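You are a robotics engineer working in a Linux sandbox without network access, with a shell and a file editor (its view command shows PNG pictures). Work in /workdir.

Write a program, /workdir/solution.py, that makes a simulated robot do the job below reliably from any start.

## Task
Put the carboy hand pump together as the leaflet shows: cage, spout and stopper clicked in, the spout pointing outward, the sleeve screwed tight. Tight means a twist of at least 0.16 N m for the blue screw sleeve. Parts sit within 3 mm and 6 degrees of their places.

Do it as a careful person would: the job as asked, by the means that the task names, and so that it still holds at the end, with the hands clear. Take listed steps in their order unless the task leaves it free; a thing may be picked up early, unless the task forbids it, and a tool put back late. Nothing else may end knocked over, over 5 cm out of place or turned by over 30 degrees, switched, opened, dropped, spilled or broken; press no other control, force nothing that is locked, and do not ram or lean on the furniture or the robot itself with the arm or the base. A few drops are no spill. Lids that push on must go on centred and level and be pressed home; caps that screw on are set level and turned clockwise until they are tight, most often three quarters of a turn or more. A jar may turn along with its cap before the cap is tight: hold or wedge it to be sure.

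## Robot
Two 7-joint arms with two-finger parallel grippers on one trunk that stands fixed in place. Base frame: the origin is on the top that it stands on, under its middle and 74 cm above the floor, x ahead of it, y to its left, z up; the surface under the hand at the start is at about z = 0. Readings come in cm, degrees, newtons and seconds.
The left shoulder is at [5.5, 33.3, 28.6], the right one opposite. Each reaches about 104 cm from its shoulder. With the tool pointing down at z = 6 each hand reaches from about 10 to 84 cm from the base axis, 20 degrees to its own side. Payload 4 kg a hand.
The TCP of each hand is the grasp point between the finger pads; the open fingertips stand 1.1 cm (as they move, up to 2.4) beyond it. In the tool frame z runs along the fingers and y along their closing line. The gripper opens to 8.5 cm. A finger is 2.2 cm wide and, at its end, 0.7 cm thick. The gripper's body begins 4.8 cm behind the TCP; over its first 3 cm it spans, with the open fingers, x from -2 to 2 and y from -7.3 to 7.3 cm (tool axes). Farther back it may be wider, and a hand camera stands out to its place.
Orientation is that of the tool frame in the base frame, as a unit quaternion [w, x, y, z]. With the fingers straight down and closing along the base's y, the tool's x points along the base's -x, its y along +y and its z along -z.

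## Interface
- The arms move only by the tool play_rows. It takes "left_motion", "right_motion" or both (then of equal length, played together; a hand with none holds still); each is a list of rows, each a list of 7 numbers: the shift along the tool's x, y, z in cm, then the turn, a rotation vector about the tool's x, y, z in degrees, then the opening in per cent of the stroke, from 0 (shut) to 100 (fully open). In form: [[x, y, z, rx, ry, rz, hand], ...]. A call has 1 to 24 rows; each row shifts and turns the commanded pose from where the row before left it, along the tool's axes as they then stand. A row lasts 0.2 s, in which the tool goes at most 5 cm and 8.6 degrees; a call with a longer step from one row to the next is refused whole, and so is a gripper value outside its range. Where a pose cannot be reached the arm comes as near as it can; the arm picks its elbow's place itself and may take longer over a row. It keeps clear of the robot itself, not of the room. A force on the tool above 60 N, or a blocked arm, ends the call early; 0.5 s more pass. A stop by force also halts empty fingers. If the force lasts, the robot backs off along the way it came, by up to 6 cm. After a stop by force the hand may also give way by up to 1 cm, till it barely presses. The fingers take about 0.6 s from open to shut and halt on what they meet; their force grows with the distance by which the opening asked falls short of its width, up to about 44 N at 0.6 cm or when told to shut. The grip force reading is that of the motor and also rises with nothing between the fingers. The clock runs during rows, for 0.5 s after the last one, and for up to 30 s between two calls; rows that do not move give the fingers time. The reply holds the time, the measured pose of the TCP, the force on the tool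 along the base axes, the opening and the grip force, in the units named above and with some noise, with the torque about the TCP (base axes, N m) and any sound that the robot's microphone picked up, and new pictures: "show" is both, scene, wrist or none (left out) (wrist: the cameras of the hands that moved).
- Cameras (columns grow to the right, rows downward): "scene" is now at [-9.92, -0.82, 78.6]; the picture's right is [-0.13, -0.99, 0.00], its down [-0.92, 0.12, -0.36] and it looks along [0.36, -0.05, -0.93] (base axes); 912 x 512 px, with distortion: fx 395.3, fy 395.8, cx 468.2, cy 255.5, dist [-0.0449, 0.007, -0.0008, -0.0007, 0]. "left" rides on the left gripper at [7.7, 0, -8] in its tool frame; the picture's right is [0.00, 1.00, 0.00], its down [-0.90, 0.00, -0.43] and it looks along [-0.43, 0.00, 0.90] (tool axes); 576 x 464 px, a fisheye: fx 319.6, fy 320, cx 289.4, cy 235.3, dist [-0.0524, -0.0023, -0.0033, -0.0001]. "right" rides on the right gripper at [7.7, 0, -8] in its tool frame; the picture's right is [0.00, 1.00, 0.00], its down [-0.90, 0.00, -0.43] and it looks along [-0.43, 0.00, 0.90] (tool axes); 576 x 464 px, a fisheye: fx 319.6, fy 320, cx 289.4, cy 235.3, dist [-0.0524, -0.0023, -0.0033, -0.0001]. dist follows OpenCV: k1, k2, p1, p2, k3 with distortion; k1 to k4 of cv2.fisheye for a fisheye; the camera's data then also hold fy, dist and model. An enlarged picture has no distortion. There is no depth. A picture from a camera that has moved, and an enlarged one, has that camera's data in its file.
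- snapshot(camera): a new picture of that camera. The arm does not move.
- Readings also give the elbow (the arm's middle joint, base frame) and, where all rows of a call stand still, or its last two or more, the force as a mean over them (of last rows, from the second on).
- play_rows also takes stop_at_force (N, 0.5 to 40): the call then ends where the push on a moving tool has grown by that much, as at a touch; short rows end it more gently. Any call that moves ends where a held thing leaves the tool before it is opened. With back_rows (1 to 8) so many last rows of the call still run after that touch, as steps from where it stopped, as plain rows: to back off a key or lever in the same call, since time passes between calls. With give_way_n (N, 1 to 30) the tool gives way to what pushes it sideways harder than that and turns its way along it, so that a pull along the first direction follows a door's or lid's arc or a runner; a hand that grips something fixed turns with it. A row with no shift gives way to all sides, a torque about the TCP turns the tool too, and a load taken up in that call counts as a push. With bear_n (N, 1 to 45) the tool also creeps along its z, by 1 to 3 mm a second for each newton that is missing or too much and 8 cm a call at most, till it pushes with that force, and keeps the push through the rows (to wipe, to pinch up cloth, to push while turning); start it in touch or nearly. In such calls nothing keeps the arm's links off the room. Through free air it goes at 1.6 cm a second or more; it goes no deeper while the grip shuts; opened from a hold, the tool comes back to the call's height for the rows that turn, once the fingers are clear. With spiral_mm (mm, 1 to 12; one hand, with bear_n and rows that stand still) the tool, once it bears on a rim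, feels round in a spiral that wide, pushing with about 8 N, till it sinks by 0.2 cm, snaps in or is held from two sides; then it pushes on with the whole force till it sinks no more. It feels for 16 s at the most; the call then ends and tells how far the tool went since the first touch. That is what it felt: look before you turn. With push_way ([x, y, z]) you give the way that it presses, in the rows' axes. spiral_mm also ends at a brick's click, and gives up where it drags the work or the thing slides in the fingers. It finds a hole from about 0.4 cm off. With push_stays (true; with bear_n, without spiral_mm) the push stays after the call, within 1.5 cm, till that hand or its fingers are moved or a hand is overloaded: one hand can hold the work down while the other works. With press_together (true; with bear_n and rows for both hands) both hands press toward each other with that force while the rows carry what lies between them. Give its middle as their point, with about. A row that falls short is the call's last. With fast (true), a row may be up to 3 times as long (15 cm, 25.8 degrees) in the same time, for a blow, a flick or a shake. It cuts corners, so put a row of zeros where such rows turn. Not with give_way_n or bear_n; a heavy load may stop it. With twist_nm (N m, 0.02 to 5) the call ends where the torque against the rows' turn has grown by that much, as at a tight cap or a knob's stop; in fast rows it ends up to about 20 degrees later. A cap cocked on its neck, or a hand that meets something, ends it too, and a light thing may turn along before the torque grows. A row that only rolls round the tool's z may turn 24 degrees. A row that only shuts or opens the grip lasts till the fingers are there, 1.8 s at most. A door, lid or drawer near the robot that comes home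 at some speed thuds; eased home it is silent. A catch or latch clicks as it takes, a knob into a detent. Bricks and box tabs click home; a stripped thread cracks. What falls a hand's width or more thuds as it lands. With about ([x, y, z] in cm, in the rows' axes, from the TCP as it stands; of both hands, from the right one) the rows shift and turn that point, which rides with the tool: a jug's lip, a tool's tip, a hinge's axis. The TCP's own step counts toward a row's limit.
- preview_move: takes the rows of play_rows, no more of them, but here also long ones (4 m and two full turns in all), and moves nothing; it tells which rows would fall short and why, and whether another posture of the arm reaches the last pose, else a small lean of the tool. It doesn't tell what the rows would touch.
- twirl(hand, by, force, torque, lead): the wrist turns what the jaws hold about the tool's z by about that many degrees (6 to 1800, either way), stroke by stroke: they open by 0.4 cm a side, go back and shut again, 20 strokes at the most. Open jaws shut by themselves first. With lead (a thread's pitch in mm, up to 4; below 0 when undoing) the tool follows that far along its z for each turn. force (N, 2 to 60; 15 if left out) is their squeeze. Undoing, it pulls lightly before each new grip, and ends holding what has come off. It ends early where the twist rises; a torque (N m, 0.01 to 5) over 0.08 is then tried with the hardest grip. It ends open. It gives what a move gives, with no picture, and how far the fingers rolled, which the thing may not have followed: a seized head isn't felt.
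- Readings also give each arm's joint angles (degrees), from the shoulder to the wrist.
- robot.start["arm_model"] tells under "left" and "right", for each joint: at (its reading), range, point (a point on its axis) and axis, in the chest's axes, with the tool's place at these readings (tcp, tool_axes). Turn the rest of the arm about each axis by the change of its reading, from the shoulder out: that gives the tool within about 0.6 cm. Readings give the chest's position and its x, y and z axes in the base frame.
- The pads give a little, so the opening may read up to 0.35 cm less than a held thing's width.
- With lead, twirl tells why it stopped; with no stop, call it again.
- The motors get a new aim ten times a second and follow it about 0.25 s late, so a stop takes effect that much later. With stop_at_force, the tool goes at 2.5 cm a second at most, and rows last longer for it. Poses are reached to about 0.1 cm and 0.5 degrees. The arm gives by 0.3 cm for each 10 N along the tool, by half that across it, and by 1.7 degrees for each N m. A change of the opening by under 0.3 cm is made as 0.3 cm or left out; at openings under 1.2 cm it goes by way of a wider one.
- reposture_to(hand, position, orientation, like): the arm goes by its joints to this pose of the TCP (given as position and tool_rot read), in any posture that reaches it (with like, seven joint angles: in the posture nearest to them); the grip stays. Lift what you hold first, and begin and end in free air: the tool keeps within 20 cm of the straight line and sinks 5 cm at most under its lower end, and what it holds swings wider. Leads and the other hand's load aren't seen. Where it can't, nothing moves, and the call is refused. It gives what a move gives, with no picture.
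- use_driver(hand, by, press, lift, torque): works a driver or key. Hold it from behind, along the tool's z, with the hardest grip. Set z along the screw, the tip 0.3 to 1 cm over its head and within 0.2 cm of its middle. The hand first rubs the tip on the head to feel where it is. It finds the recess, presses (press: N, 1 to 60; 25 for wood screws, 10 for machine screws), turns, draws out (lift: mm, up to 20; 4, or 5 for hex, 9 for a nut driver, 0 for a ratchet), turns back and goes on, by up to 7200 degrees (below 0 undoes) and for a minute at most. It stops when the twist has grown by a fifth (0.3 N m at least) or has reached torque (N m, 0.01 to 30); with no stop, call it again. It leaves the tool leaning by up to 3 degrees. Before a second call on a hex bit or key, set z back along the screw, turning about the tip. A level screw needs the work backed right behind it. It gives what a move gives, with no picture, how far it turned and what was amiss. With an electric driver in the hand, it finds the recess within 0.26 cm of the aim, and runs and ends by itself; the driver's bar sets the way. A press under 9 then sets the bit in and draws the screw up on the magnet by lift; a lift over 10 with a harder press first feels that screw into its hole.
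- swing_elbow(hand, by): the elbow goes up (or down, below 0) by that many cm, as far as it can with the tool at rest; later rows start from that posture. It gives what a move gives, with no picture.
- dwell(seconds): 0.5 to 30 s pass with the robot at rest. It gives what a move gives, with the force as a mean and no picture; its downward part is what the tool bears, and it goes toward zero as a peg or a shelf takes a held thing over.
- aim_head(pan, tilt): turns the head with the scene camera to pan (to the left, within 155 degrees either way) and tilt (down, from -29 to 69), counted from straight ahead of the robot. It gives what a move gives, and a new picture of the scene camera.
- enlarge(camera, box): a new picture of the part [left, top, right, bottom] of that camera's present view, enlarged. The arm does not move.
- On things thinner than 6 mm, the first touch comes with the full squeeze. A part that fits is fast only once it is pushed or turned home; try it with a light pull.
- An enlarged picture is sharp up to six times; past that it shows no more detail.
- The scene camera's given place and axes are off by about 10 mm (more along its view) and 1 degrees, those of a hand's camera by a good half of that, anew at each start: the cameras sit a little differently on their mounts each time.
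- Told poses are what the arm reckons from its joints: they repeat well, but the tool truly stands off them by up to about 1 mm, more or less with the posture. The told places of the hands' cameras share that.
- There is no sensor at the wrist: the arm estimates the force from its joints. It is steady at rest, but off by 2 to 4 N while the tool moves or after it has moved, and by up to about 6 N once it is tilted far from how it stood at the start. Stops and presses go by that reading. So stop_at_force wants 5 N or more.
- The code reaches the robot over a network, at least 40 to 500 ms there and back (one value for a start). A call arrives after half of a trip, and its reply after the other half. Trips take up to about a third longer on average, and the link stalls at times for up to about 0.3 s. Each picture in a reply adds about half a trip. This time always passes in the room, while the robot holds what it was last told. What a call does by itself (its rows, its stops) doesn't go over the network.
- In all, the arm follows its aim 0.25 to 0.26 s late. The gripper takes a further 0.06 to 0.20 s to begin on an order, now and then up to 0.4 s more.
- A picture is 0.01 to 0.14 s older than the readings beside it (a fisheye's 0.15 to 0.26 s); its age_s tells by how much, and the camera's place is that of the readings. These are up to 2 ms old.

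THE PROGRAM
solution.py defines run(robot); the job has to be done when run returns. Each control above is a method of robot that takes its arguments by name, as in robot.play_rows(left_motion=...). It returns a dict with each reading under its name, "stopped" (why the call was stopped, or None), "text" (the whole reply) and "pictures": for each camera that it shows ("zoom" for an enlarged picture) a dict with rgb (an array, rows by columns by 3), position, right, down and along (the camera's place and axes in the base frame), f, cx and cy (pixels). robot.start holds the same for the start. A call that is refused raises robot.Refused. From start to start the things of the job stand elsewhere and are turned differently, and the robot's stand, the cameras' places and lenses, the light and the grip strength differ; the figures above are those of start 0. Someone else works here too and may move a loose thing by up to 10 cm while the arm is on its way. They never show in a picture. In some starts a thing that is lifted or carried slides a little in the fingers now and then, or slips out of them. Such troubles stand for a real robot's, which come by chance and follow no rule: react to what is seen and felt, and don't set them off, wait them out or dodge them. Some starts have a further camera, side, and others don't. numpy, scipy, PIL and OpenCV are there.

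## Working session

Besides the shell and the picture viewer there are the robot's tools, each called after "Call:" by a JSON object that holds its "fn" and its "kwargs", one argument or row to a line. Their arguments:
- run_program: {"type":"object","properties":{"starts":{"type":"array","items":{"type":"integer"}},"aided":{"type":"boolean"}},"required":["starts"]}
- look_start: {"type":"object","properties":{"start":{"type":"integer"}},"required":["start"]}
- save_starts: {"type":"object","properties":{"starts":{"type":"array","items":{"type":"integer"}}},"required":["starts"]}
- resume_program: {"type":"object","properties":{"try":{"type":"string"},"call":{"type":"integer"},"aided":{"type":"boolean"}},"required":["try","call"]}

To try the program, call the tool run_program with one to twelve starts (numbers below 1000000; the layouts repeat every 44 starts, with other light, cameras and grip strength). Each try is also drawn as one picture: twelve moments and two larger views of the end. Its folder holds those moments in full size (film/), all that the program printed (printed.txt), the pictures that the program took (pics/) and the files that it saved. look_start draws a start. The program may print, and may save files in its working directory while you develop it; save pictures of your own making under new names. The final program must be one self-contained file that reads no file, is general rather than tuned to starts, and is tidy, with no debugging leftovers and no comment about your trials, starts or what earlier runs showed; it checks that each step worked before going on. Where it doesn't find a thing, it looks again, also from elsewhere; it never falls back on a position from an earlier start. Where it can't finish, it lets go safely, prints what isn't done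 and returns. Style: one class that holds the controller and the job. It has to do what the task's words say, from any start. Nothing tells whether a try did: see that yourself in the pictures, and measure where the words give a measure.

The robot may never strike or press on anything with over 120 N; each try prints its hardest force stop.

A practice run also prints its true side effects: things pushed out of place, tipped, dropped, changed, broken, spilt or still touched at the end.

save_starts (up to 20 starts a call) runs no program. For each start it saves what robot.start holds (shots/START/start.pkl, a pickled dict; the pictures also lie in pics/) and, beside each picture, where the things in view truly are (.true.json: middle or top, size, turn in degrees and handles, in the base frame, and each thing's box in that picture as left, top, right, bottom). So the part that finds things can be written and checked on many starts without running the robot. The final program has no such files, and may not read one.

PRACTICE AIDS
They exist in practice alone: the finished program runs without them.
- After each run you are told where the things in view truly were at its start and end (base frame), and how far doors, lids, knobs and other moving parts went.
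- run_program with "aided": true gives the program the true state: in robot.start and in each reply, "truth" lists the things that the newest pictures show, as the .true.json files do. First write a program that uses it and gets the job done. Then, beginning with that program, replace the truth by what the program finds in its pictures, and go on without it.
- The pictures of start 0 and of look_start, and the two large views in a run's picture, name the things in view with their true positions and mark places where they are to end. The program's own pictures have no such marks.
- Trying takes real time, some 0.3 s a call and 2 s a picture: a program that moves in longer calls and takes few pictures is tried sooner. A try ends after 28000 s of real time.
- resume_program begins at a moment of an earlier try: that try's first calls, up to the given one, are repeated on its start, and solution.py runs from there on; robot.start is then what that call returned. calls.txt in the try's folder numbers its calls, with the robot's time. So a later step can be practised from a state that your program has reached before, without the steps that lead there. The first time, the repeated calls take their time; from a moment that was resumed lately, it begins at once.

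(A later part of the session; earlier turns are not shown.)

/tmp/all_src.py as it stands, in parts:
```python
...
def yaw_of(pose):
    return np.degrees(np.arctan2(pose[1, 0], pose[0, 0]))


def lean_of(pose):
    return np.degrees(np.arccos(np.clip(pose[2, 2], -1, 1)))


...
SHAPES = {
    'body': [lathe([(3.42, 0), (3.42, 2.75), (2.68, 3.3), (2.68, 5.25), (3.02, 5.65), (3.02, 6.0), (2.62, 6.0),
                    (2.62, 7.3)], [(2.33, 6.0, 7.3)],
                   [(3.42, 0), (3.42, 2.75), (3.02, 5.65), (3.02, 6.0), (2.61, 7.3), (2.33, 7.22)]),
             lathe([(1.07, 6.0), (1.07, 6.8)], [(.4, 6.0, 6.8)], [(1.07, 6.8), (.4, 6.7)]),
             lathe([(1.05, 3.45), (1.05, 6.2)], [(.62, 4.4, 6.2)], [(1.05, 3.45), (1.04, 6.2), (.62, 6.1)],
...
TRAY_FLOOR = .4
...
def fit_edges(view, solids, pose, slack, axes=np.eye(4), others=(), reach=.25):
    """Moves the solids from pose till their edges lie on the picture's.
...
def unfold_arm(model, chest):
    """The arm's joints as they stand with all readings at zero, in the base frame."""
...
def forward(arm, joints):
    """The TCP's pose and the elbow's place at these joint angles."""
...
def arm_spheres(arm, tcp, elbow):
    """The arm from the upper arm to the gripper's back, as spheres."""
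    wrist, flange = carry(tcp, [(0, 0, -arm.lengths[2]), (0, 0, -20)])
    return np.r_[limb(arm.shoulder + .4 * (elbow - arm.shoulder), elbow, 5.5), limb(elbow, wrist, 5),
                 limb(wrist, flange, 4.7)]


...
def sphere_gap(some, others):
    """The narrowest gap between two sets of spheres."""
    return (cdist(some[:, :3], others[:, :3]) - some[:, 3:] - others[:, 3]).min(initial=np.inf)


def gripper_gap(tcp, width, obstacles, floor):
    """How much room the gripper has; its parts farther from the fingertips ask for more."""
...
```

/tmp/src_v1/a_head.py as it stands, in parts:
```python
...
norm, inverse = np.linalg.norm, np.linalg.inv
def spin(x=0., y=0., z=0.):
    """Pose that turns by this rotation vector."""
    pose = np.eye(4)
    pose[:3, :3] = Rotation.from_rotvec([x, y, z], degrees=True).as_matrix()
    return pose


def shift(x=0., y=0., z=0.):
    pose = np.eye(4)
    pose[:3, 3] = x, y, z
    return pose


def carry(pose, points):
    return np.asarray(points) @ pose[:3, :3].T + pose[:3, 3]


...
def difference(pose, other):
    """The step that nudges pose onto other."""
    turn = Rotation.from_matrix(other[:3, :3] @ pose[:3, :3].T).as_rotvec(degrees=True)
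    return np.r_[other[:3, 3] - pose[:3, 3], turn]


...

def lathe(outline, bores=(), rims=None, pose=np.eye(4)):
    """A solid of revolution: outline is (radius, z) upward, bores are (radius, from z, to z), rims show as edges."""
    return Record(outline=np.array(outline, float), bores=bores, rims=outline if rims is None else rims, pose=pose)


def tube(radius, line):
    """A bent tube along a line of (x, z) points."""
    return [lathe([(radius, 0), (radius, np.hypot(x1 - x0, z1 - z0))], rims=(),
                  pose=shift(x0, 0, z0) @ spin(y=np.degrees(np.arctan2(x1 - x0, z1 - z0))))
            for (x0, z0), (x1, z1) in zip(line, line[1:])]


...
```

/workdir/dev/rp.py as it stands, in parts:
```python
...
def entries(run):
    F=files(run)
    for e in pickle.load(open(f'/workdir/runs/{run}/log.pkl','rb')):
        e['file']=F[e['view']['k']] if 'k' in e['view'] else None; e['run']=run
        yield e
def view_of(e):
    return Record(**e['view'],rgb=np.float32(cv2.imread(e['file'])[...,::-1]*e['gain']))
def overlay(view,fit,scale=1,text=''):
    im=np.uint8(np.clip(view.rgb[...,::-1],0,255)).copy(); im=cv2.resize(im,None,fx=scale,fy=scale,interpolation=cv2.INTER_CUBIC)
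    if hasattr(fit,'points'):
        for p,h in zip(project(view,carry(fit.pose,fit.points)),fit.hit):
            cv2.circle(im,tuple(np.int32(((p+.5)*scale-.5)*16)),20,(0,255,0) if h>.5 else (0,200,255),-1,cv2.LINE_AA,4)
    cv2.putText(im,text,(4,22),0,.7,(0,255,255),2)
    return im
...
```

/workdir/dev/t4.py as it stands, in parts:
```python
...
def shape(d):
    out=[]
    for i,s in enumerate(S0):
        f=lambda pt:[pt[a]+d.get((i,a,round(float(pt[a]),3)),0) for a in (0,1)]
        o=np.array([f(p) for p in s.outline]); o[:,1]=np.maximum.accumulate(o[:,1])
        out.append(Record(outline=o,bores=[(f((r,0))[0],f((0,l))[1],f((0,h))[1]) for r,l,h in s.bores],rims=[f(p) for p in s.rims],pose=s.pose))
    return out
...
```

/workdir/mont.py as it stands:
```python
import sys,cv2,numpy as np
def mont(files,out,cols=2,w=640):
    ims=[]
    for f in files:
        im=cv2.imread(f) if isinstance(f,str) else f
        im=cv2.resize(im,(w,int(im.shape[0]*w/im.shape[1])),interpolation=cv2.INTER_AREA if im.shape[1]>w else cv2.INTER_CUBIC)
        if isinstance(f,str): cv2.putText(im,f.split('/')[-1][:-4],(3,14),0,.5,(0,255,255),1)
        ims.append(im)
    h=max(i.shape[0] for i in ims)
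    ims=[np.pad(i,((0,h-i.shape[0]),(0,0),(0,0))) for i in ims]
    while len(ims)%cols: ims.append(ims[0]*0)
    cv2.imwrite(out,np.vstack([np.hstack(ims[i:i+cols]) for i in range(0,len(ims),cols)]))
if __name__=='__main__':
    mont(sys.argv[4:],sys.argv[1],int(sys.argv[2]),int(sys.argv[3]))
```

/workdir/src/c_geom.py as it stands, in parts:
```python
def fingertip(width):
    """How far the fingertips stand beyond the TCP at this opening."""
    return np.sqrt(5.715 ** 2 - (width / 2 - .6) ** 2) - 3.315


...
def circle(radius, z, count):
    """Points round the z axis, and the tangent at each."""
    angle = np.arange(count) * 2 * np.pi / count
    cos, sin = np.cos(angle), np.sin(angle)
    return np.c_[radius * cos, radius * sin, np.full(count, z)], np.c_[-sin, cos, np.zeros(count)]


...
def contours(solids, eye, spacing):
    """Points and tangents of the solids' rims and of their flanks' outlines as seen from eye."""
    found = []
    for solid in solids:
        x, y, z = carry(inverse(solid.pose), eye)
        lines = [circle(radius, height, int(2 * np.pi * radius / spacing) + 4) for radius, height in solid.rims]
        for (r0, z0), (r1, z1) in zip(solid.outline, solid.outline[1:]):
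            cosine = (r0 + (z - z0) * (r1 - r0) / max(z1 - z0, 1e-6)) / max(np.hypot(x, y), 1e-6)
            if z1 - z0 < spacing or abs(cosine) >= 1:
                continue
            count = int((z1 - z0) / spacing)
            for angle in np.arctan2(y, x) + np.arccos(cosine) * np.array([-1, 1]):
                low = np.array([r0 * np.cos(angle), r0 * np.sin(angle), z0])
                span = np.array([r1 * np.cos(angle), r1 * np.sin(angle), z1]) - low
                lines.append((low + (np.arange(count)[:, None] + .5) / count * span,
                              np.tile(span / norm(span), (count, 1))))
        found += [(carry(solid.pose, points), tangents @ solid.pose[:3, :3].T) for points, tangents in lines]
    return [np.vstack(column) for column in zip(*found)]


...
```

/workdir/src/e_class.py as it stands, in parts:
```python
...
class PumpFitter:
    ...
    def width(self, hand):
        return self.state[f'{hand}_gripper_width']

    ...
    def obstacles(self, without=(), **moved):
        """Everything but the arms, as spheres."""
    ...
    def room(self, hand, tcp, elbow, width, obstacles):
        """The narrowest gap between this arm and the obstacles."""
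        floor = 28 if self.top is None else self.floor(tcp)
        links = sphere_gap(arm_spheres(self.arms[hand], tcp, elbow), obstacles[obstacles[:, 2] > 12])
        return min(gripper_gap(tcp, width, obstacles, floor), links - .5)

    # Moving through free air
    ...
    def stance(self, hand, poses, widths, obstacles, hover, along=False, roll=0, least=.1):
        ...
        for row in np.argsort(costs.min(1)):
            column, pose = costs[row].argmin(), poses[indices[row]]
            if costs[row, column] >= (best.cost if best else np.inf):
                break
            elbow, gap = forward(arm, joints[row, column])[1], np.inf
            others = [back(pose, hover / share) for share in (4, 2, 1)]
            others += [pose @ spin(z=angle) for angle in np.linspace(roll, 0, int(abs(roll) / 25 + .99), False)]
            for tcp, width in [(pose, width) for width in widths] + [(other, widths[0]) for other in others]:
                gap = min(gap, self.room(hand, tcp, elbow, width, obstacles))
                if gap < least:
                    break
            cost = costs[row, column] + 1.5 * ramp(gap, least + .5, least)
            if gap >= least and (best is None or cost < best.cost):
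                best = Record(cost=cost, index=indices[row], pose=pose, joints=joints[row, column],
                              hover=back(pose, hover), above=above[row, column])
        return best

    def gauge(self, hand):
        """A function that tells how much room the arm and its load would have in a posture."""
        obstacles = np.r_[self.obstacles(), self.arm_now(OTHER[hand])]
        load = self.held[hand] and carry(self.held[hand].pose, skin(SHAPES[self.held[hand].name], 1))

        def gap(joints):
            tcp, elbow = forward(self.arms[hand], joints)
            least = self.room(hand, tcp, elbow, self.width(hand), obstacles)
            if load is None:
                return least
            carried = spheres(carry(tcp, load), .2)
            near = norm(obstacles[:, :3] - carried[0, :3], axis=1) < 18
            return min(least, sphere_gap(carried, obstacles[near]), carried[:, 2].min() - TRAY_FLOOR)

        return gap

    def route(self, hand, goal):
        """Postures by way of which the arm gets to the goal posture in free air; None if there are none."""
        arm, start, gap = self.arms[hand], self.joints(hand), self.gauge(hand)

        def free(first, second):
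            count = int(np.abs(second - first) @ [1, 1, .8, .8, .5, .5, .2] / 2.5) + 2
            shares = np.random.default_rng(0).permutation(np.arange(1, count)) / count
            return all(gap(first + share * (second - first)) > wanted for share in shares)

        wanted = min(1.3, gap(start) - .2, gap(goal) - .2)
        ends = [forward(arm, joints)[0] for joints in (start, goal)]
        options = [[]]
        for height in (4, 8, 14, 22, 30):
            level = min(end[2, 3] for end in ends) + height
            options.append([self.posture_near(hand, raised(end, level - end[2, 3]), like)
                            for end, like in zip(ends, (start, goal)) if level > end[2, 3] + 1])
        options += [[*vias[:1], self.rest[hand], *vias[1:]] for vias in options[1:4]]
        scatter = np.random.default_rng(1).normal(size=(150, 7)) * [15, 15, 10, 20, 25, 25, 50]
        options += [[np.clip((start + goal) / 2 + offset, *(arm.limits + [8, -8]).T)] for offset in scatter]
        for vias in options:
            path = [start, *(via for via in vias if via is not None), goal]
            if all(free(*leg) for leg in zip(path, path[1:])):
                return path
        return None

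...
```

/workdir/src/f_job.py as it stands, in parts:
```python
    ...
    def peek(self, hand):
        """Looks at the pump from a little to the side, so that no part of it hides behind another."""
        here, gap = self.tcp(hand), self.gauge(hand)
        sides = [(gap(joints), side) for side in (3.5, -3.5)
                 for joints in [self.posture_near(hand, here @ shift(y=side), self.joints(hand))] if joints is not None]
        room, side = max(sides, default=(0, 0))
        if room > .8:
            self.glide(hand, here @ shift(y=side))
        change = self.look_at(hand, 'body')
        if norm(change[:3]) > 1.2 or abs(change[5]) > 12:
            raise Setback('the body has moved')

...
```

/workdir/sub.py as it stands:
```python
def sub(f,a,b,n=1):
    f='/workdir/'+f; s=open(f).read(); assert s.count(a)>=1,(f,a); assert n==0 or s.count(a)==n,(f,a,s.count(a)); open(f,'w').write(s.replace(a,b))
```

```bash
cd /workdir && tail -c +29001 src/f_job.py; echo ------; cat dev/dbg.py; echo ------; cat dev/rp.py; echo -----; cat mk.py lg; cat dev/show.py
```

```text
------

# ---- development wrapper ----
import pickle,traceback,zlib,base64,time as _time
np.set_printoptions(precision=2,suppress=True,linewidth=220)
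_H={'valve':2,'cage':2.6,'bellows':4.6,'top':3.7,'sleeve':5.3,'stopper':2}
class Debug(PumpFitter):
    def __init__(s,robot):
        s.truth={}; s.wall={}; s.n=0; s.log=[]; s.lines=open('log.txt','w'); s.note(robot.start); super().__init__(robot)
    def say(s,*a):
        print(f'[{s.n}]',*a,file=s.lines,flush=True)
    def note(s,r):
        for t in r.get('truth',[]): s.truth[t['name'].split()[-1] if 'tray' not in t['name'] else t['name']]=t
    def true(s,k):
        t=s.truth.get(k)
        if t is None: return None
        c=np.array(t['centre'],float)
        if k=='body': return shift(c[0],c[1],0)@spin(z=t['yaw'])@shift(-.415)
        if k=='spout': return shift(c[0],c[1],t['foot_top_z'][0])@spin(z=t['yaw'])@shift(-3.15)
        return shift(*c)@spin(z=t['yaw'])@spin(x=-t['tilt'])@shift(z=-_H[k]/2)
    def err(s,k,pose):
        T=s.true(k)
        if T is None: return ''
        if k in _H: return f"err {carry(pose,[0,0,_H[k]/2])-s.truth[k]['centre']} tilt {lean_of(pose):.0f}/{s.truth[k]['tilt']}"
        return f'err {difference(T,pose)[[0,1,2,5]]}'
    def call(s,control,**a):
        s.n+=1; t=_time.time()
        try: r=super().call(control,**a)
        except Setback as e: s.say('REFUSED',e); raise
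        w=s.wall.setdefault(control,[0,0]); w[0]+=1; w[1]+=_time.time()-t
        s.note(r)
        extra=[l[:110] for l in r['text'].split('\n') if l.startswith(('heard','stopped')) and 'changed by as much' not in l]
        if extra: s.say(control,{k:v for k,v in a.items() if 'motion' not in k and k!='push_way'},extra)
        return r
    def view(s,hand,picture):
        v=super().view(hand,picture); v.n=s.n; v.k=s.k=getattr(s,'k',-1)+1; return v
    def keep(s,kind,name,view,pose,fit):
        s.log.append(dict(kind=kind,name=name,n=view.n,pose=pose,view={k:v for k,v in vars(view).items() if k not in('rgb','valid','maps')},gain=s.gains[view.hand],truth=s.true(name),fitted=dict(s.fitted),held={h:l and (l.name,s.tcp(h)@l.pose) for h,l in s.held.items()},q=fit and fit.quality))
    def recognise(s,view,name,guesses,reach,slack=None):
        f=super().recognise(view,name,guesses,reach,slack)
        if f: s.say(f'see#{view.k}',view.hand[0],name,len(guesses),f.pose[:3,3],f'yaw {yaw_of(f.pose):.0f} lean {lean_of(f.pose):.0f} q {f.quality:.2f} share {f.share:.2f} sc {f.score:.1f}',s.err(name,f.pose))
        elif len(guesses)==1: s.say(f'unseen#{view.k}',name)
        s.keep('see',name,view,f.pose if f else guesses[0],f)
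        return f
    def find_furniture(s,views):
        super().find_furniture(views)
        s.say('leaflet',None if s.leaflet is None else (s.leaflet[:2,3],round(yaw_of(s.leaflet))),'trays',[(t[:2,3],round(yaw_of(t))) for t in s.trays],[(t['centre'][:2],t['yaw']) for k,t in s.truth.items() if 'tray' in k or k=='leaflet'])
    def calibrate(s,hand):
        super().calibrate(hand); s.say('mount',hand,s.mount[hand],s.err('body',s.poses['body']))
    def route(s,hand,goal):
        t=_time.process_time(); p=super().route(hand,goal)
        s.say('route',hand,forward(s.arms[hand],goal)[0][:3,3],np.round(goal).astype(int),p and len(p),f'{_time.process_time()-t:.1f}s')
        return p
    def plan(s,name,options,reluctance=1):
        t=_time.process_time(); p=super().plan(name,options,reluctance)
        s.say('PLAN',name,len(options),p and (p.hand,f'cost {p.cost:.1f} pitch {180-lean_of(p.option.grip.pose):.0f}',p.option.grip.pose[:3,3],None if p.body is None else difference(s.poses['body'],p.body)[[0,1,5]],p.hold and p.hold.index),f'{_time.process_time()-t:.1f}s')
        return p
    def pick(s,name,way):
        s.say('PICK',name,way.hand,f'open {way.opening:.1f} pitch {180-lean_of(way.grip.pose):.0f} lean {180-lean_of(way.stance.pose):.0f}'); super().pick(name,way)
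    def put_down(s,hand,goal):
        r=super().put_down(hand,goal)
        if r: s.say('PUT',goal[:3,3],round(lean_of(goal)))
        return r
    def move_pump(s,goal):
        super().move_pump(goal); s.say('MOVED',difference(goal,s.poses['body']))
    def fit_held(s,view,name,pose):
        f=super().fit_held(view,name,pose); I=inverse(view.tcp)
        s.say(f'held#{view.k}',name,f'w {view.width}',f and (difference(I@pose,I@f.pose),f'q {f.quality:.2f}',s.err(name,f.pose)))
        s.keep('held',name,view,f.pose if f else pose,f); s.log[-1]['prior']=pose
        return f
    def glide(s,hand,target,step=2.,**o):
        r=super().glide(hand,target,step,**o); d=difference(target,s.tcp(hand))
        if r or norm(d[:3])>.25 or step<.3: s.say('glide',hand,'STOP' if r else '','off',d[:3],'F',s.force(hand),'w',s.width(hand))
        return r
    def bear_down(s,hand,force,*a,**o):
        z=s.tcp(hand)[:3,3]; r=super().bear_down(hand,force,*a,**o); s.say('bear',hand,force,o,'moved',s.tcp(hand)[:3,3]-z,'F',s.force(hand),'other',s.force(OTHER[hand])); return r
    def inspect(s,hand,name):
        r=super().inspect(hand,name); t=s.truth.get(name); b=s.true('body')
        if hasattr(r,'view'): s.keep('seat',name,r.view,r.pose,r)
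        s.say(f'SEAT#{s.k}',name,r.error,f'q {r.quality:.2f} share {r.share:.2f}',t and ('true',carry(inverse(b),t['centre']),t['tilt'],'yaw',wrap(t['yaw']-s.truth['body']['yaw']),'bodytilt',s.truth['body']['tilt'])); return r
    def run_sleeve(s):
        r=super().run_sleeve(); s.say('RUN',r,s.fitted['sleeve'][2,3],s.truth.get('sleeve',{}).get('centre')); return r
    def play(s,hand,steps,**o):
        r=super().play(hand,steps,**o)
        if getattr(s,'winding',0) and len(steps)==1 and steps[0][5]>1: s.winding.append((round(float(steps[0][5])),round(float(s.force(OTHER[hand])@s.poses['body'][:3,1]),1),s.state[hand+'_wrist_torque'][2],s.state[OTHER[hand]+'_wrist_torque'][2]))
        return r
    def wind_up(s,hand):
        s.winding=[0]; r=super().wind_up(hand); s.say('WIND',r,s.winding[1:]); s.winding=0; return r
    def checkpoint(s):
        d={k:v for k,v in vars(s).items() if k not in('robot','state','log','lines','wall','arms')}
        d['lens']={h:Record(**{k:(v.shape if k=='rgb' else v) for k,v in vars(l).items() if k not in('valid','maps')}) for h,l in s.lens.items()}
        pickle.dump(d,open(f'state_{s.n}.pkl','wb'))
    def step(s,name):
        s.say('STEP',name); s.checkpoint(); super().step(name)
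    def get_ready(s):
        if not RESUME: super().get_ready()
    def free_hands(s):
        s.say('SETBACK'); super().free_hands()
import builtins
def run(robot):
    t0=_time.time(); c0=_time.process_time()
    if RESUME:
        st=pickle.loads(zlib.decompress(base64.b64decode(RESUME))); robot.start.setdefault('arm_model',st.pop('arm_model'))
    d=globals().get('Trial',Debug)(robot)
    if RESUME:
        vars(d).update(st); d.k=-1; d.note(robot.start)
        for l in d.lens.values(): l.rgb=np.zeros(l.rgb,np.float32)
    def pr(*a): builtins.print(f'[{d.n}]',*a); d.say('PRINT',*a)
    globals()['print']=lambda *a,**k: builtins.print(*a,**k) if k else pr(*a)
    try: d.work()
    except Exception: print(traceback.format_exc()[-900:])
    d.say('WALL',{k:(n,round(t)) for k,(n,t) in d.wall.items()},'total',round(_time.time()-t0),'cpu',round(_time.process_time()-c0))
    pickle.dump(d.log,open('log.pkl','wb'))
------
import pickle,sys,numpy as np,cv2,glob,json,os
sys.path.insert(0,'/workdir')
from mont import mont
np.set_printoptions(precision=2,suppress=True,linewidth=200)
open('/tmp/all_src.py','w').write(_src:=''.join(open(f).read() for f in sorted(glob.glob('/workdir/src/*.py'))))
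exec(compile(_src,'/tmp/all_src.py','exec'))
def files(run):
    F=sorted(glob.glob(f'/workdir/runs/{run}/pics/*.png'),key=lambda f:int(os.path.basename(f).split('_')[0]))
    first=os.path.basename(F[0]).split('_')[0]
    resumed='RESUME=None' not in open(f'/workdir/runs/{run}/solution.py').read() and first!='000' and not os.path.exists(f'/workdir/runs/{run}/nofirst')
    return [f for f in F if not os.path.basename(f).startswith(first if resumed or run=='019_start2' else '000')]
def entries(run):
    F=files(run)
    for e in pickle.load(open(f'/workdir/runs/{run}/log.pkl','rb')):
        e['file']=F[e['view']['k']] if 'k' in e['view'] else None; e['run']=run
        yield e
def view_of(e):
    return Record(**e['view'],rgb=np.float32(cv2.imread(e['file'])[...,::-1]*e['gain']))
def overlay(view,fit,scale=1,text=''):
    im=np.uint8(np.clip(view.rgb[...,::-1],0,255)).copy(); im=cv2.resize(im,None,fx=scale,fy=scale,interpolation=cv2.INTER_CUBIC)
    if hasattr(fit,'points'):
        for p,h in zip(project(view,carry(fit.pose,fit.points)),fit.hit):
            cv2.circle(im,tuple(np.int32(((p+.5)*scale-.5)*16)),20,(0,255,0) if h>.5 else (0,200,255),-1,cv2.LINE_AA,4)
    cv2.putText(im,text,(4,22),0,.7,(0,255,255),2)
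    return im
def solids_of(e):
    return SHAPES[e['name']]+([s for n,T in e['fitted'].items() for s in placed(T,SHAPES[n])] if e['name']=='body' else [])
def others_of(e):
    return [s for l in e['held'].values() if l and l[0]!=e['name'] for s in placed(l[1],SHAPES[l[0]])]
-----
# mk.py [-x experiment.py] [RUN CALL]: builds solution.py with the debug wrapper
import sys,glob,pickle,zlib,base64,subprocess
a=sys.argv[1:]; extra=''
if a[:1]==['-x']: extra=open(a[1]).read(); a=a[2:]
res=None
if a:
    st=pickle.load(open(f'/workdir/runs/{a[0]}/state_{a[1]}.pkl','rb')); n=int(a[0].split('start')[1])
    st['arm_model']=pickle.load(open('/workdir/shots/0/start.pkl','rb'))['arm_model']
    res=base64.b64encode(zlib.compress(pickle.dumps(st))).decode()
open('/workdir/solution.py','w').write(''.join(open(f).read() for f in sorted(glob.glob('/workdir/src/*.py')))+f'\nRESUME={res!r}\n'+open('/workdir/dev/dbg.py').read()+extra)
subprocess.run(['python3','-c','import solution'],cwd='/workdir')
#!/bin/bash
# lg RUN from to [grep-v pattern]
awk -F'[][]' -v a=$2 -v b=$3 '$2>=a && $2<=b' /workdir/runs/$1/log.txt | sed 's/array//g; s/np.float64//g; s/  */ /g; s/\[ /[/g; s/ \]/]/g' | grep -v -E "${4:-route|held#}" | cut -c1-${W:-150}
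from rp import *
def show(run,ks,cols=4,size=400):
    E={}
    for e in entries(run): E.setdefault(e['view']['k'],[]).append(e)
    ims=[]; F=files(run)
    for k in ks:
        if k not in E: im=cv2.imread(F[k])
        else:
            e=max(E[k],key=lambda e:e['q'] or 0); v=view_of(e)
            f=fit_edges(v,solids_of(e),e['pose'],[1e-3]*6,others=others_of(e),reach=.05)
            im=overlay(v,f,size*1.5/v.rgb.shape[0],f"{e['name']} {e['q'] or 0:.2f}")
        cv2.imwrite(f'/tmp/k{k}.png',im); ims.append(f'/tmp/k{k}.png')
    os.system(f'python3 /workdir/mont.py /tmp/m.png {cols} {size} '+' '.join(ims))
if __name__=='__main__': show(sys.argv[1],list(map(int,sys.argv[4:])),int(sys.argv[2]),int(sys.argv[3]))
```

```bash
cd /workdir && ls runs | tail -8 && cat dev/x2.py && ./lg 021_start9 0 9999 zzz 2>/dev/null | head -30; ls runs/021* | head -30
```

```text
017_start7
018_start2
019_start2
020_start0
020_start1
020_start6
020_start9
021_start6
class Trial(Debug):
    def call(s,control,**a):
        h=a.get('hand'); j0=s.joints(h) if control=='reposture_to' else None; t0=s.state['time']
        r=super().call(control,**a)
        if control=='reposture_to':
            j1=s.joints(h); P=[forward(s.arms[h],j0+(j1-j0)*f)[0][:3,3] for f in (0,.5,1)]
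            s.say('HOP',h,np.round(j0).astype(int),'like',np.round(a['like']).astype(int),'got',np.round(j1).astype(int),'mid',P[1]-(P[0]+P[2])/2,round(s.state['time']-t0,1),r['text'][:0])
            s.last=r
        return r
    def work(s):
        s.fitted['sleeve']=shift(z=6.75); s.poses.pop('sleeve'); s.poses['body']=shift(30.48,1.15)@spin(z=107); s.opening['right']=7
        s.say('J',s.joints('right'),s.tcp('right')[:3,3])
        try: s.take_sleeve(270)
        except Setback as e: print(e)
        print(s.last['text'][:600])
        s.park('right'); s.go_and_look('right',34,-19); s.go_and_look('right',28,-2); s.park('right')
calls.txt
film
film.png
log.pkl
log.txt
pics
printed.txt
solution.py
```

```bash
cd /workdir && W=260 ./lg 021_start6 0 9999 zzz | head -24; head -c 900 runs/021_start6/printed.txt
```

```text
[256] J [99.1 38.3 70.7 105.3 -39.8 65.8 -125.2] [30.47 1.12 17.18]
[257] route right [30.37 1.23 17.42] [54 23 0 103 0 53 113] 2 0.2s
[258] HOP right [99 38 71 105 -40 66 -125] like [88 35 53 105 -30 63 -66] got [86 34 51 105 -29 62 -67] mid [-0.03 -0.23 -0.29] 4.2 
[259] HOP right [86 34 51 105 -29 62 -67] like [77 31 35 104 -20 60 -6] got [75 30 32 104 -18 59 -8] mid [-0.07 -0.2 -0.2] 4.0 
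[260] HOP right [75 30 32 104 -18 59 -8] like [66 27 18 104 -10 56 53] got [63 27 13 104 -8 56 51] mid [-0.08 -0.18 -0.2] 4.1 
[261] HOP right [63 27 13 104 -8 56 51] like [54 23 0 103 0 53 113] got [52 24 -3 103 1 54 111] mid [-0.04 -0.1 -0.16] 4.1 
[262] see#0 r body 1 [28.66 0.12 0.04] yaw 103 lean 0 q 0.62 share 0.63 sc 47.2 err [0.05 0.08 0.04 -16.84]
[262] see#0 r body 24 [28.65 0.12 0.04] yaw 120 lean 0 q 0.82 share 0.90 sc 66.9 err [0.05 0.08 0.04 -0.11]
[262] PRINT the body has moved
[262] PRINT time: 612.8
left_position: [28.04, 32.88, 36.0]
left_tool_rot: [0.001, 0.906, -0.423, 0.0]
left_ft_force: [2.5, -2.5, -1.4]
left_wrist_torque: [0.23, 0.14, -0.26]
left_joint angles: [1.0, -12.7, 0.9, 107.6, 0.1, 85.2, 49.8]
right_position: [30.44, 1.19, 17.43]
right_wrist_torque: [0.0, -0.19, -0.19]
right_joint angles: [52.0, 23.8, -2.9, 102.9, 1.3, 53.5, 111.3]
right_elbow: [16.81, 
[262] route right [28. -32.87 36.] [0 -13 0 108 0 85 50] 2 0.0s
[263] HOP right [52 24 -3 103 1 54 111] like [35 12 -2 104 1 64 91] got [34 12 -3 105 1 64 91] mid [0.8 0.17 0.16] 3.7 
[264] HOP right [34 12 -3 105 1 64 91] like [17 -1 -1 106 0 75 70] got [24 -1 6 106 0 75 70] mid [0.74 -0.22 0.18] 2.2 
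[265] HOP right [24 -1 6 106 0 75 70] like [0 -13 0 108 0 85 50] got [1 -13 1 108 0 85 50] mid [0.51 -0.56 0.21] 2.1 
[265] route right [27.92 -18.89 36.] [32 -7 0 103 0 84 148] 2 0.0s
[262] the body has moved
[262] time: 612.8
left_position: [28.04, 32.88, 36.0]
left_tool_rot: [0.001, 0.906, -0.423, 0.0]
left_ft_force: [2.5, -2.5, -1.4]
left_wrist_torque: [0.23, 0.14, -0.26]
left_gripper_width: 5.15
left_finger_force: 0.1
left_joint angles: [1.0, -12.7, 0.9, 107.6, 0.1, 85.2, 49.8]
left_elbow: [-3.21, 33.71, 69.62]
right_position: [30.44, 1.19, 17.43]
right_tool_rot: [-0.002, 0.116, 0.993, -0.001]
right_ft_force: [-0.1, -0.5, -0.2]
right_wrist_torque: [0.0, -0.19, -0.19]
right_gripper_width: 7.67
right_finger_force: 0.0
right_joint angles: [52.0, 23.8, -2.9, 102.9, 1.3, 53.5, 111.3]
right_elbow: [16.81, 
```

```bash
cd /workdir && cat > dev/t5.py <<'E'
from rp import *
st=pickle.load(open('/workdir/shots/6/start.pkl','rb'))
arm=unfold_arm(st['arm_model']['right'],st['chest position'])
a=np.array([99.1,38.3,70.7,105.3,-39.8,65.8,-125.2]); b=np.array([54,23,0,103,0,53,113.])
for f in np.linspace(0,1,9):
    T,e=forward(arm,a+(b-a)*f); print(f,T[:3,3],round(180-lean_of(T),1),round(yaw_of(T)),e)
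E
cd dev && python3 t5.py; grep -n -A3 "^25[5-9]\|^26[01]" ../runs/021_start6/calls.txt | cut -c1-260 | head -12
```

```text
0.0 [30.46  1.12 17.17] 0.3 -111 [ 2.75 -6.61 61.21]
0.125 [30.15 -0.06 15.82] 3.2 -77 [ 5.34 -7.56 62.1 ]
0.25 [29.87 -0.89 14.94] 5.7 -43 [ 7.71 -8.79 62.96]
0.375 [29.69 -1.35 14.48] 7.1 -9 [  9.84 -10.27  63.79]
0.5 [29.65 -1.44 14.41] 7.4 26 [ 11.7  -11.96  64.58]
0.625 [29.75 -1.19 14.71] 6.7 61 [ 13.27 -13.82  65.32]
0.75 [30.   -0.6  15.38] 5.1 97 [ 14.54 -15.81  66.03]
0.875 [30.38  0.28 16.43] 2.5 132 [ 15.48 -17.89  66.69]
1.0 [30.83  1.42 17.87] 1.0 167 [ 16.11 -20.    67.3 ]
255:255 508.4 s enlarge
256:256 509.9 s enlarge
257:257 515.4 s reposture_to
258:258 517.4 s reposture_to
259:259 519.1 s reposture_to
260:260 520.8 s play_rows
261:261 523.2 s reposture_to
262-262 525.6 s reposture_to
263-263 526.0 s enlarge
264-264 527.4 s play_rows
```

```bash
cd /workdir && for r in 020_start1 020_start6; do W=190 ./lg $r 0 9999 zzz | grep -E "held#.*spout|PICK spout" | head -9; done
```

```text
[438] PICK spout right open 2.5 pitch 15 lean 15
[451] held#132 spout w 1.19 (([-0.34, 0.05, -0.93, -0.54, -17.91, -2.12]), 'q 0.70', 'err [0.63 -0.02 0.81 1.59]')
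[459] held#133 spout w 1.19 (([0.74, 0.07, -0.57, 0.11, 1.44, 1.77]), 'q 0.68', 'err [-0.54 0.14 3.62 0.14]')
[465] PICK spout right open 2.5 pitch 15 lean 15
[479] held#136 spout w 1.19 (([0.4 , 0.1 , -1.44, 0.1 , -16.28, -0.7]), 'q 0.63', 'err [0.04 0.17 1.53 -0.24]')
[484] held#137 spout w 1.19 (([-0.04, -0.03, -0.04, -0.11, 0.08, -0.04]), 'q 0.72', 'err [-0.59 0.1 3.46 -0.01]')
[511] PICK spout right open 2.5 pitch 15 lean 15
[525] held#154 spout w 1.19 (([-0.78, -0.06, -0.18, 0.81, -16.81, -1.77]), 'q 0.91', 'err [0.87 -0.11 -0.06 1.67]')
[530] held#155 spout w 1.19 (([0.07, 0.05, -0.01, -0.05, 1.43, 0.07]), 'q 0.88', 'err [-0.35 -0.08 1.84 1.56]')
[486] PICK spout right open 2.5 pitch 15 lean 15
[499] held#154 spout w 1.2 (([-0.19, -0. , 0.08, -0.04, -7.28, 0.87]), 'q 0.82', 'err [0.14 0.03 -0.2 -0.59]')
[503] held#155 spout w 1.2 (([-0.04, -0.01, 0.03, -0.1 , -0.16, 0.01]), 'q 0.81', 'err [-0.34 0.02 0.72 -0.83]')
[509] PICK spout right open 2.5 pitch 15 lean 15
[517] held#158 spout w 1.2 (([0.12, 0.02, -0.04, -0.21, -1.29, -0.12]), 'q 0.68', 'err [-0.19 0.03 0.05 -1.1]')
[536] held#162 spout w 1.2 (([0.06, 0.04, 0.03, -0. , -0.74, -0.15]), 'q 0.66', 'err [0.31 0.09 0.32 -0.5]')
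[544] held#164 spout w 1.2 (([-0.11, -0.03, -1.08, 0.73, -17.82, -1.68]), 'q 0.53', 'err [-0.07 -0.03 1.35 1.4]')
[552] held#166 spout w 1.2 (([0.56, 0.02, -0.48, -0.22, 5.84, -0.6]), 'q 0.57', 'err [0.88 0.23 4.09 2.56]')
[571] held#167 spout w 1.2 (([-0.53, -0.09, -0.12, -0.23, -6.77, 1.97]), 'q 0.52', 'err [-0.37 0.06 2.86 0.81]')
```

```bash
cd /workdir/dev && cat > t6.py <<'E'
from rp import *
ims=[]
for run,k in (('020_start1',132),('020_start1',154),('020_start6',154),('020_start6',158)):
    e=[e for e in entries(run) if e['view']['k']==k][0]; v=view_of(e)
    f=fit_edges(v,SHAPES['spout'],e['prior'],[.3,.1,.06,.3,1,.3],v.tcp,reach=.15)
    im=overlay(v,f,700/v.rgb.shape[0],f'{k} q{f.quality:.2f} sc{f.score:.1f}'); cv2.imwrite(f'/tmp/k{len(ims)}.png',im); ims.append(f'/tmp/k{len(ims)}.png')
os.system('python3 /workdir/mont.py /tmp/m.png 4 480 '+' '.join(ims))
E
python3 t6.py
```

```text
(no output)
```

View /tmp/m.png

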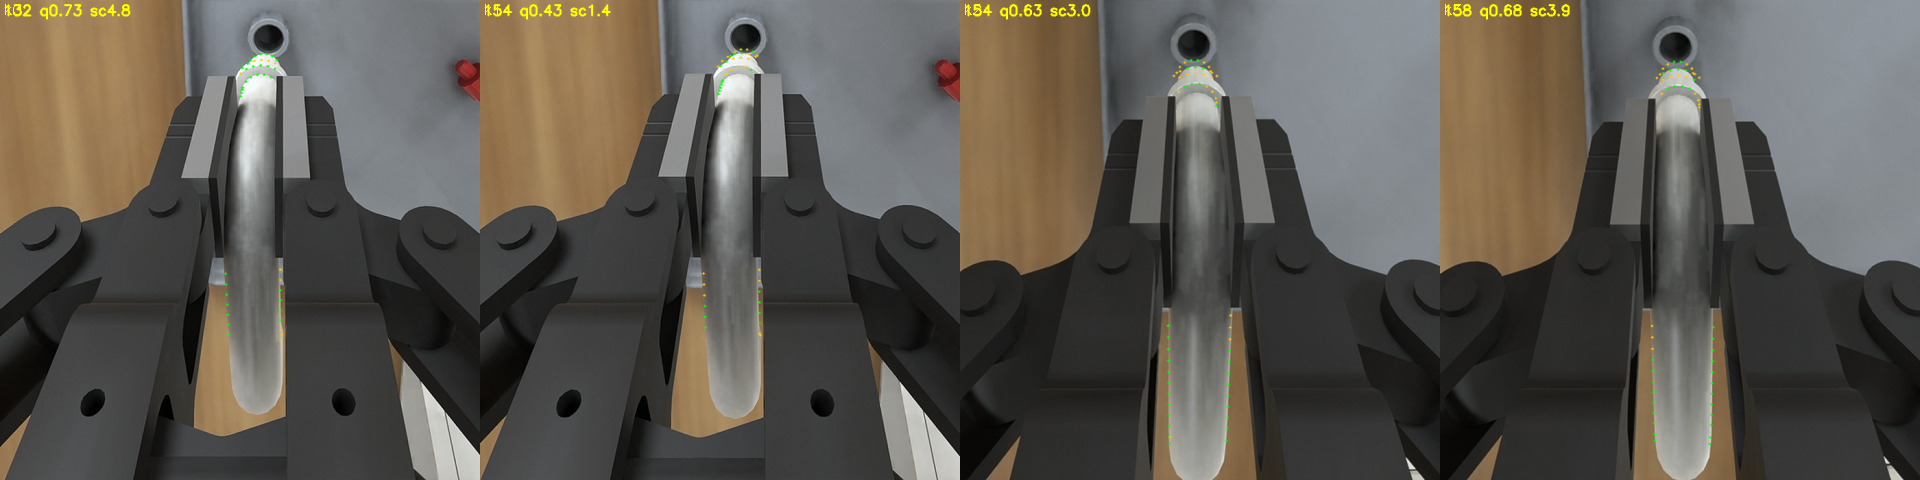

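```bash
cd /workdir && python3 - <<'E'
from sub import sub
sub('src/a_head.py','''def lathe(outline, bores=(), rims=None, pose=np.eye(4)):
    """A solid of revolution: outline is (radius, z) upward, bores are (radius, from z, to z), rims show as edges."""
    return Record(outline=np.array(outline, float), bores=bores, rims=outline if rims is None else rims, pose=pose)
''','''def lathe(outline, bores=(), rims=None, pose=np.eye(4), bend=False):
    """A solid of revolution: outline is (radius, z) upward, bores are (radius, from z, to z), rims show as edges."""
    return Record(outline=np.array(outline, float), bores=bores, rims=outline if rims is None else rims, pose=pose,
                  bend=bend)
''')
sub('src/a_head.py','''rims=(),
                  pose''','''rims=(), bend=(x1, z1) != line[-1],
                  pose''')
sub('src/c_geom.py','''        for (r0, z0), (r1, z1) in zip(solid.outline, solid.outline[1:]):
            cosine''','''        if solid.bend:
            radius, top = solid.outline[-1]
            bearing, dip = np.degrees(np.arctan2([y, np.hypot(x, y)], [x, z - top]))
            facing = shift(z=top) @ spin(z=bearing) @ spin(y=dip)
            points, tangents = circle(radius, 0, int(2 * np.pi * radius / spacing) + 4)
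            lines.append((carry(facing, points), tangents @ facing[:3, :3].T))
        for (r0, z0), (r1, z1) in zip(solid.outline, solid.outline[1:]):
            cosine''')
sub('src/e_class.py','''        """The narrowest gap between this arm and the obstacles."""
        floor = 28 if self.top is None else self.floor(tcp)
        links = sphere_gap(arm_spheres(self.arms[hand], tcp, elbow), obstacles[obstacles[:, 2] > 12])
        return min(gripper_gap(tcp, width, obstacles, floor), links - .5)
''','''        """The narrowest gaps that the gripper and the links of this arm leave to the obstacles."""
        floor = 28 if self.top is None else self.floor(tcp)
        links = sphere_gap(arm_spheres(self.arms[hand], tcp, elbow), obstacles[obstacles[:, 2] > 12])
        return np.array([gripper_gap(tcp, width, obstacles, floor), links - .5])
''')
sub('src/e_class.py','gap = min(gap, self.room(hand, tcp, elbow, width, obstacles))','gap = min(gap, *self.room(hand, tcp, elbow, width, obstacles))')
sub('src/e_class.py','''        """A function that tells how much room the arm and its load would have in a posture."""''','''        """A function that tells how much room the gripper, the links and the load would have in a posture."""''')
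sub('src/e_class.py','''            least = self.room(hand, tcp, elbow, self.width(hand), obstacles)
            if load is None:
                return least
''','''            gaps = self.room(hand, tcp, elbow, self.width(hand), obstacles)
            if load is None:
                return np.r_[gaps, 3]
''')
sub('src/e_class.py','''            return min(least, sphere_gap(carried, obstacles[near]), carried[:, 2].min() - TRAY_FLOOR)
''','''            return np.r_[gaps, min(sphere_gap(carried, obstacles[near]), carried[:, 2].min() - TRAY_FLOOR)]
''')
sub('src/e_class.py','''        def free(first, second):
            count = int(np.abs(second - first) @ [1, 1, .8, .8, .5, .5, .2] / 2.5) + 2
            shares = np.random.default_rng(0).permutation(np.arange(1, count)) / count
            return all(gap(first + share * (second - first)) > wanted for share in shares)

        wanted = min(1.3, gap(start) - .2, gap(goal) - .2)
        ends = [forward(arm, joints)[0] for joints in (start, goal)]
''','''        ends = [forward(arm, joints)[0] for joints in (start, goal)]
        tight = [gap(joints) - .2 for joints in (start, goal)]

        def roomy(joints):
            away = [norm(forward(arm, joints)[0][:3, 3] - end[:3, 3]) * np.array([.1, 0, .1]) for end in ends]
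            return (gap(joints) > np.minimum(np.add(tight, away).min(0), 1.3)).all()

        def free(first, second):
            count = int(np.abs(second - first) @ [1, 1, .8, .8, .5, .5, .2] / 2.5) + 2
            shares = np.random.default_rng(0).permutation(np.arange(1, count)) / count
            return all(roomy(first + share * (second - first)) for share in shares)

''')
sub('src/e_class.py','''self.gauge(hand)

        ends =''','''self.gauge(hand)
        ends =''')
sub('src/f_job.py','sides = [(gap(joints), side)','sides = [(gap(joints).min(), side)')
E
cd dev && cat > t6.py <<'E'
from rp import *
ims=[]
class S: pass
for run in ('020_start1','020_start6'):
  for e in entries(run):
    if e['kind']!='held' or e['name']!='spout' or e['view']['k'] not in (132,136,154,158): continue
    v=view_of(e); I=inverse(v.tcp)
    f=fit_edges(v,SHAPES['spout'],e['prior'],[.3,.1,.06,.3,1,.3],v.tcp,reach=.15)
    print(run,v.k,difference(I@e['prior'],I@f.pose),round(f.quality,2),round(f.score,1))
    pivot = v.tcp @ shift(z=fingertip(v.width) - .6); R=[]
    for x,z,sw in product((0,-.5,.5),(0,.5),(0,-15,15)):
        g=fit_edges(v,SHAPES['spout'],pivot @ shift(x, 0, z) @ spin(y=sw) @ inverse(pivot) @ e['prior'],[.6,.1,.6,1,15,2],v.tcp,reach=.3); R.append(g)
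    for g in sorted(R,key=lambda g:-g.score)[:3]: print('     ',difference(I@e['prior'],I@g.pose),round(g.quality,2),round(g.score,1))
    f=max(R+[f],key=lambda g:g.score)
    im=overlay(v,f,700/v.rgb.shape[0],f'      q{f.quality:.2f} sc{f.score:.1f}'); cv2.imwrite(f'/tmp/k{len(ims)}.png',im); ims.append(f'/tmp/k{len(ims)}.png')
os.system('python3 /workdir/mont.py /tmp/m.png 5 400 '+' '.join(ims))
E
python3 t6.py
```

```text
020_start1 132 [ 0.01 -0.03 -0.03  0.22 -0.49 -0.2 ] 0.7 4.3
      [ -0.53   0.05  -0.06  -0.19 -17.98  -2.9 ] 0.6 5.5
      [ -0.61   0.05   0.03  -0.23 -18.39  -2.95] 0.64 5.1
      [ -0.62   0.02   0.04   0.08 -18.98  -2.66] 0.68 4.9
020_start1 136 [ 0.09  0.06 -0.   -0.1  -1.98 -0.1 ] 0.51 2.1
      [ -0.47   0.06  -0.12   0.14 -17.8   -3.37] 0.67 6.6
      [ -0.58   0.05  -0.03   0.18 -19.31  -3.07] 0.71 5.7
      [ 0.27  0.14 -0.47 -0.1  -5.29 -0.95] 0.71 5.0
020_start1 154 [ 0.13  0.07 -0.01 -0.33 -3.12 -0.03] 0.45 2.2
      [ -0.06  -0.13  -0.18   1.14 -13.71  -1.94] 0.62 5.3
      [ -0.58   0.05   0.    -0.08 -17.66  -1.52] 0.61 4.8
      [ -0.59   0.05   0.01  -0.01 -17.78  -1.23] 0.61 4.8
020_start1 158 [ 0.08  0.02 -0.01 -0.15  0.02  0.52] 0.32 -2.3
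      [ -0.54  -0.04  -1.67  -0.1  -12.55   1.39] 0.86 9.1
      [ -0.55  -0.03  -1.68  -0.14 -12.69   1.39] 0.84 8.6
      [-0.15  0.02 -1.34 -0.47 -8.81  1.23] 0.64 5.2
020_start6 154 [ 0.14 -0.04 -0.04  0.06 -1.85  0.22] 0.66 3.9
      [ -0.28  -0.09  -0.77  -0.26 -20.15   1.73] 0.49 6.5
      [ -0.5   -0.06  -0.53  -0.21 -20.5    3.13] 0.54 5.4
      [ -0.18   0.07  -0.51  -1.1  -18.29   2.5 ] 0.55 3.8
020_start6 158 [ 0.1   0.01 -0.03 -0.15 -1.64 -0.17] 0.7 4.5
      [ -0.2   -0.07  -1.01  -0.62 -20.56   1.51] 0.56 8.7
      [ -0.12  -0.09  -1.03  -0.49 -20.09   1.66] 0.55 7.6
      [ -0.17  -0.05  -1.06  -0.82 -20.73   1.63] 0.56 7.4
```

View /tmp/m.png

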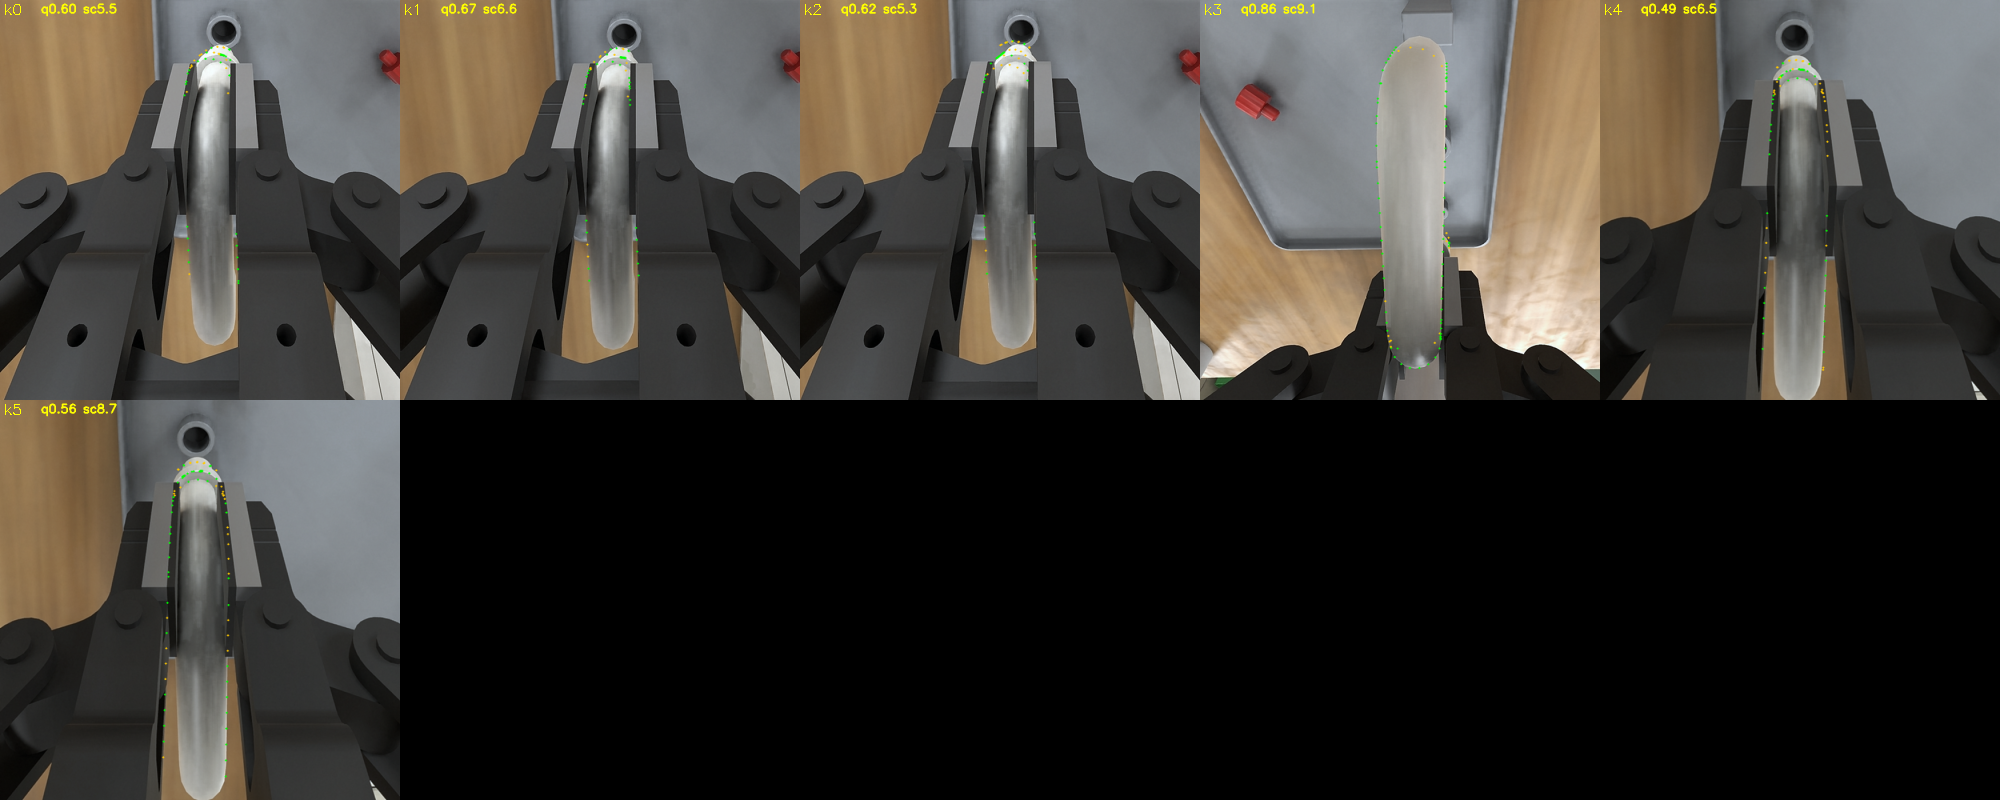

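```bash
cd /workdir/dev && cat > t7.py <<'E'
from rp import *
e=[e for e in entries('020_start1') if e['view']['k']==132][0]; v=view_of(e); I=inverse(v.tcp)
s=v.rgb.shape[0]/480
for px in ((258,436),(290,420),(215,424),(258,414)):
    x,y=(np.array(px)*s-v.centre)/v.focal; E=I@v.eye; w=E[:3,:3]@[x,y,1]; o=E[:3,3]
    print(px,[o+w*(X-o[0])/w[0] for X in (1.9,0,-1.9,-3.7)])
print(carry(I@e['prior'],[(0,0,0),(0,0,7.5),(6,0,6.85)]))
E
python3 t7.py
```

```text
(258, 436) [array([ 1.9 ,  0.41, -5.5 ]), array([ 0.  ,  0.34, -4.74]), array([-1.9 ,  0.26, -3.98]), array([-3.7 ,  0.19, -3.26])]
(290, 420) [array([ 1.9 ,  0.73, -5.38]), array([ 0.  ,  0.76, -4.57]), array([-1.9 ,  0.79, -3.77]), array([-3.7 ,  0.82, -3.01])]
(215, 424) [array([ 1.9 , -0.02, -5.41]), array([ 0.  , -0.24, -4.62]), array([-1.9 , -0.46, -3.82]), array([-3.7 , -0.67, -3.07])]
(258, 414) [array([ 1.9 ,  0.4 , -5.33]), array([ 0.  ,  0.33, -4.51]), array([-1.9 ,  0.25, -3.69]), array([-3.7 ,  0.17, -2.91])]
[[-1.66  0.    6.71]
 [ 0.29 -0.   -0.53]
 [-5.67  0.03 -1.46]]
```

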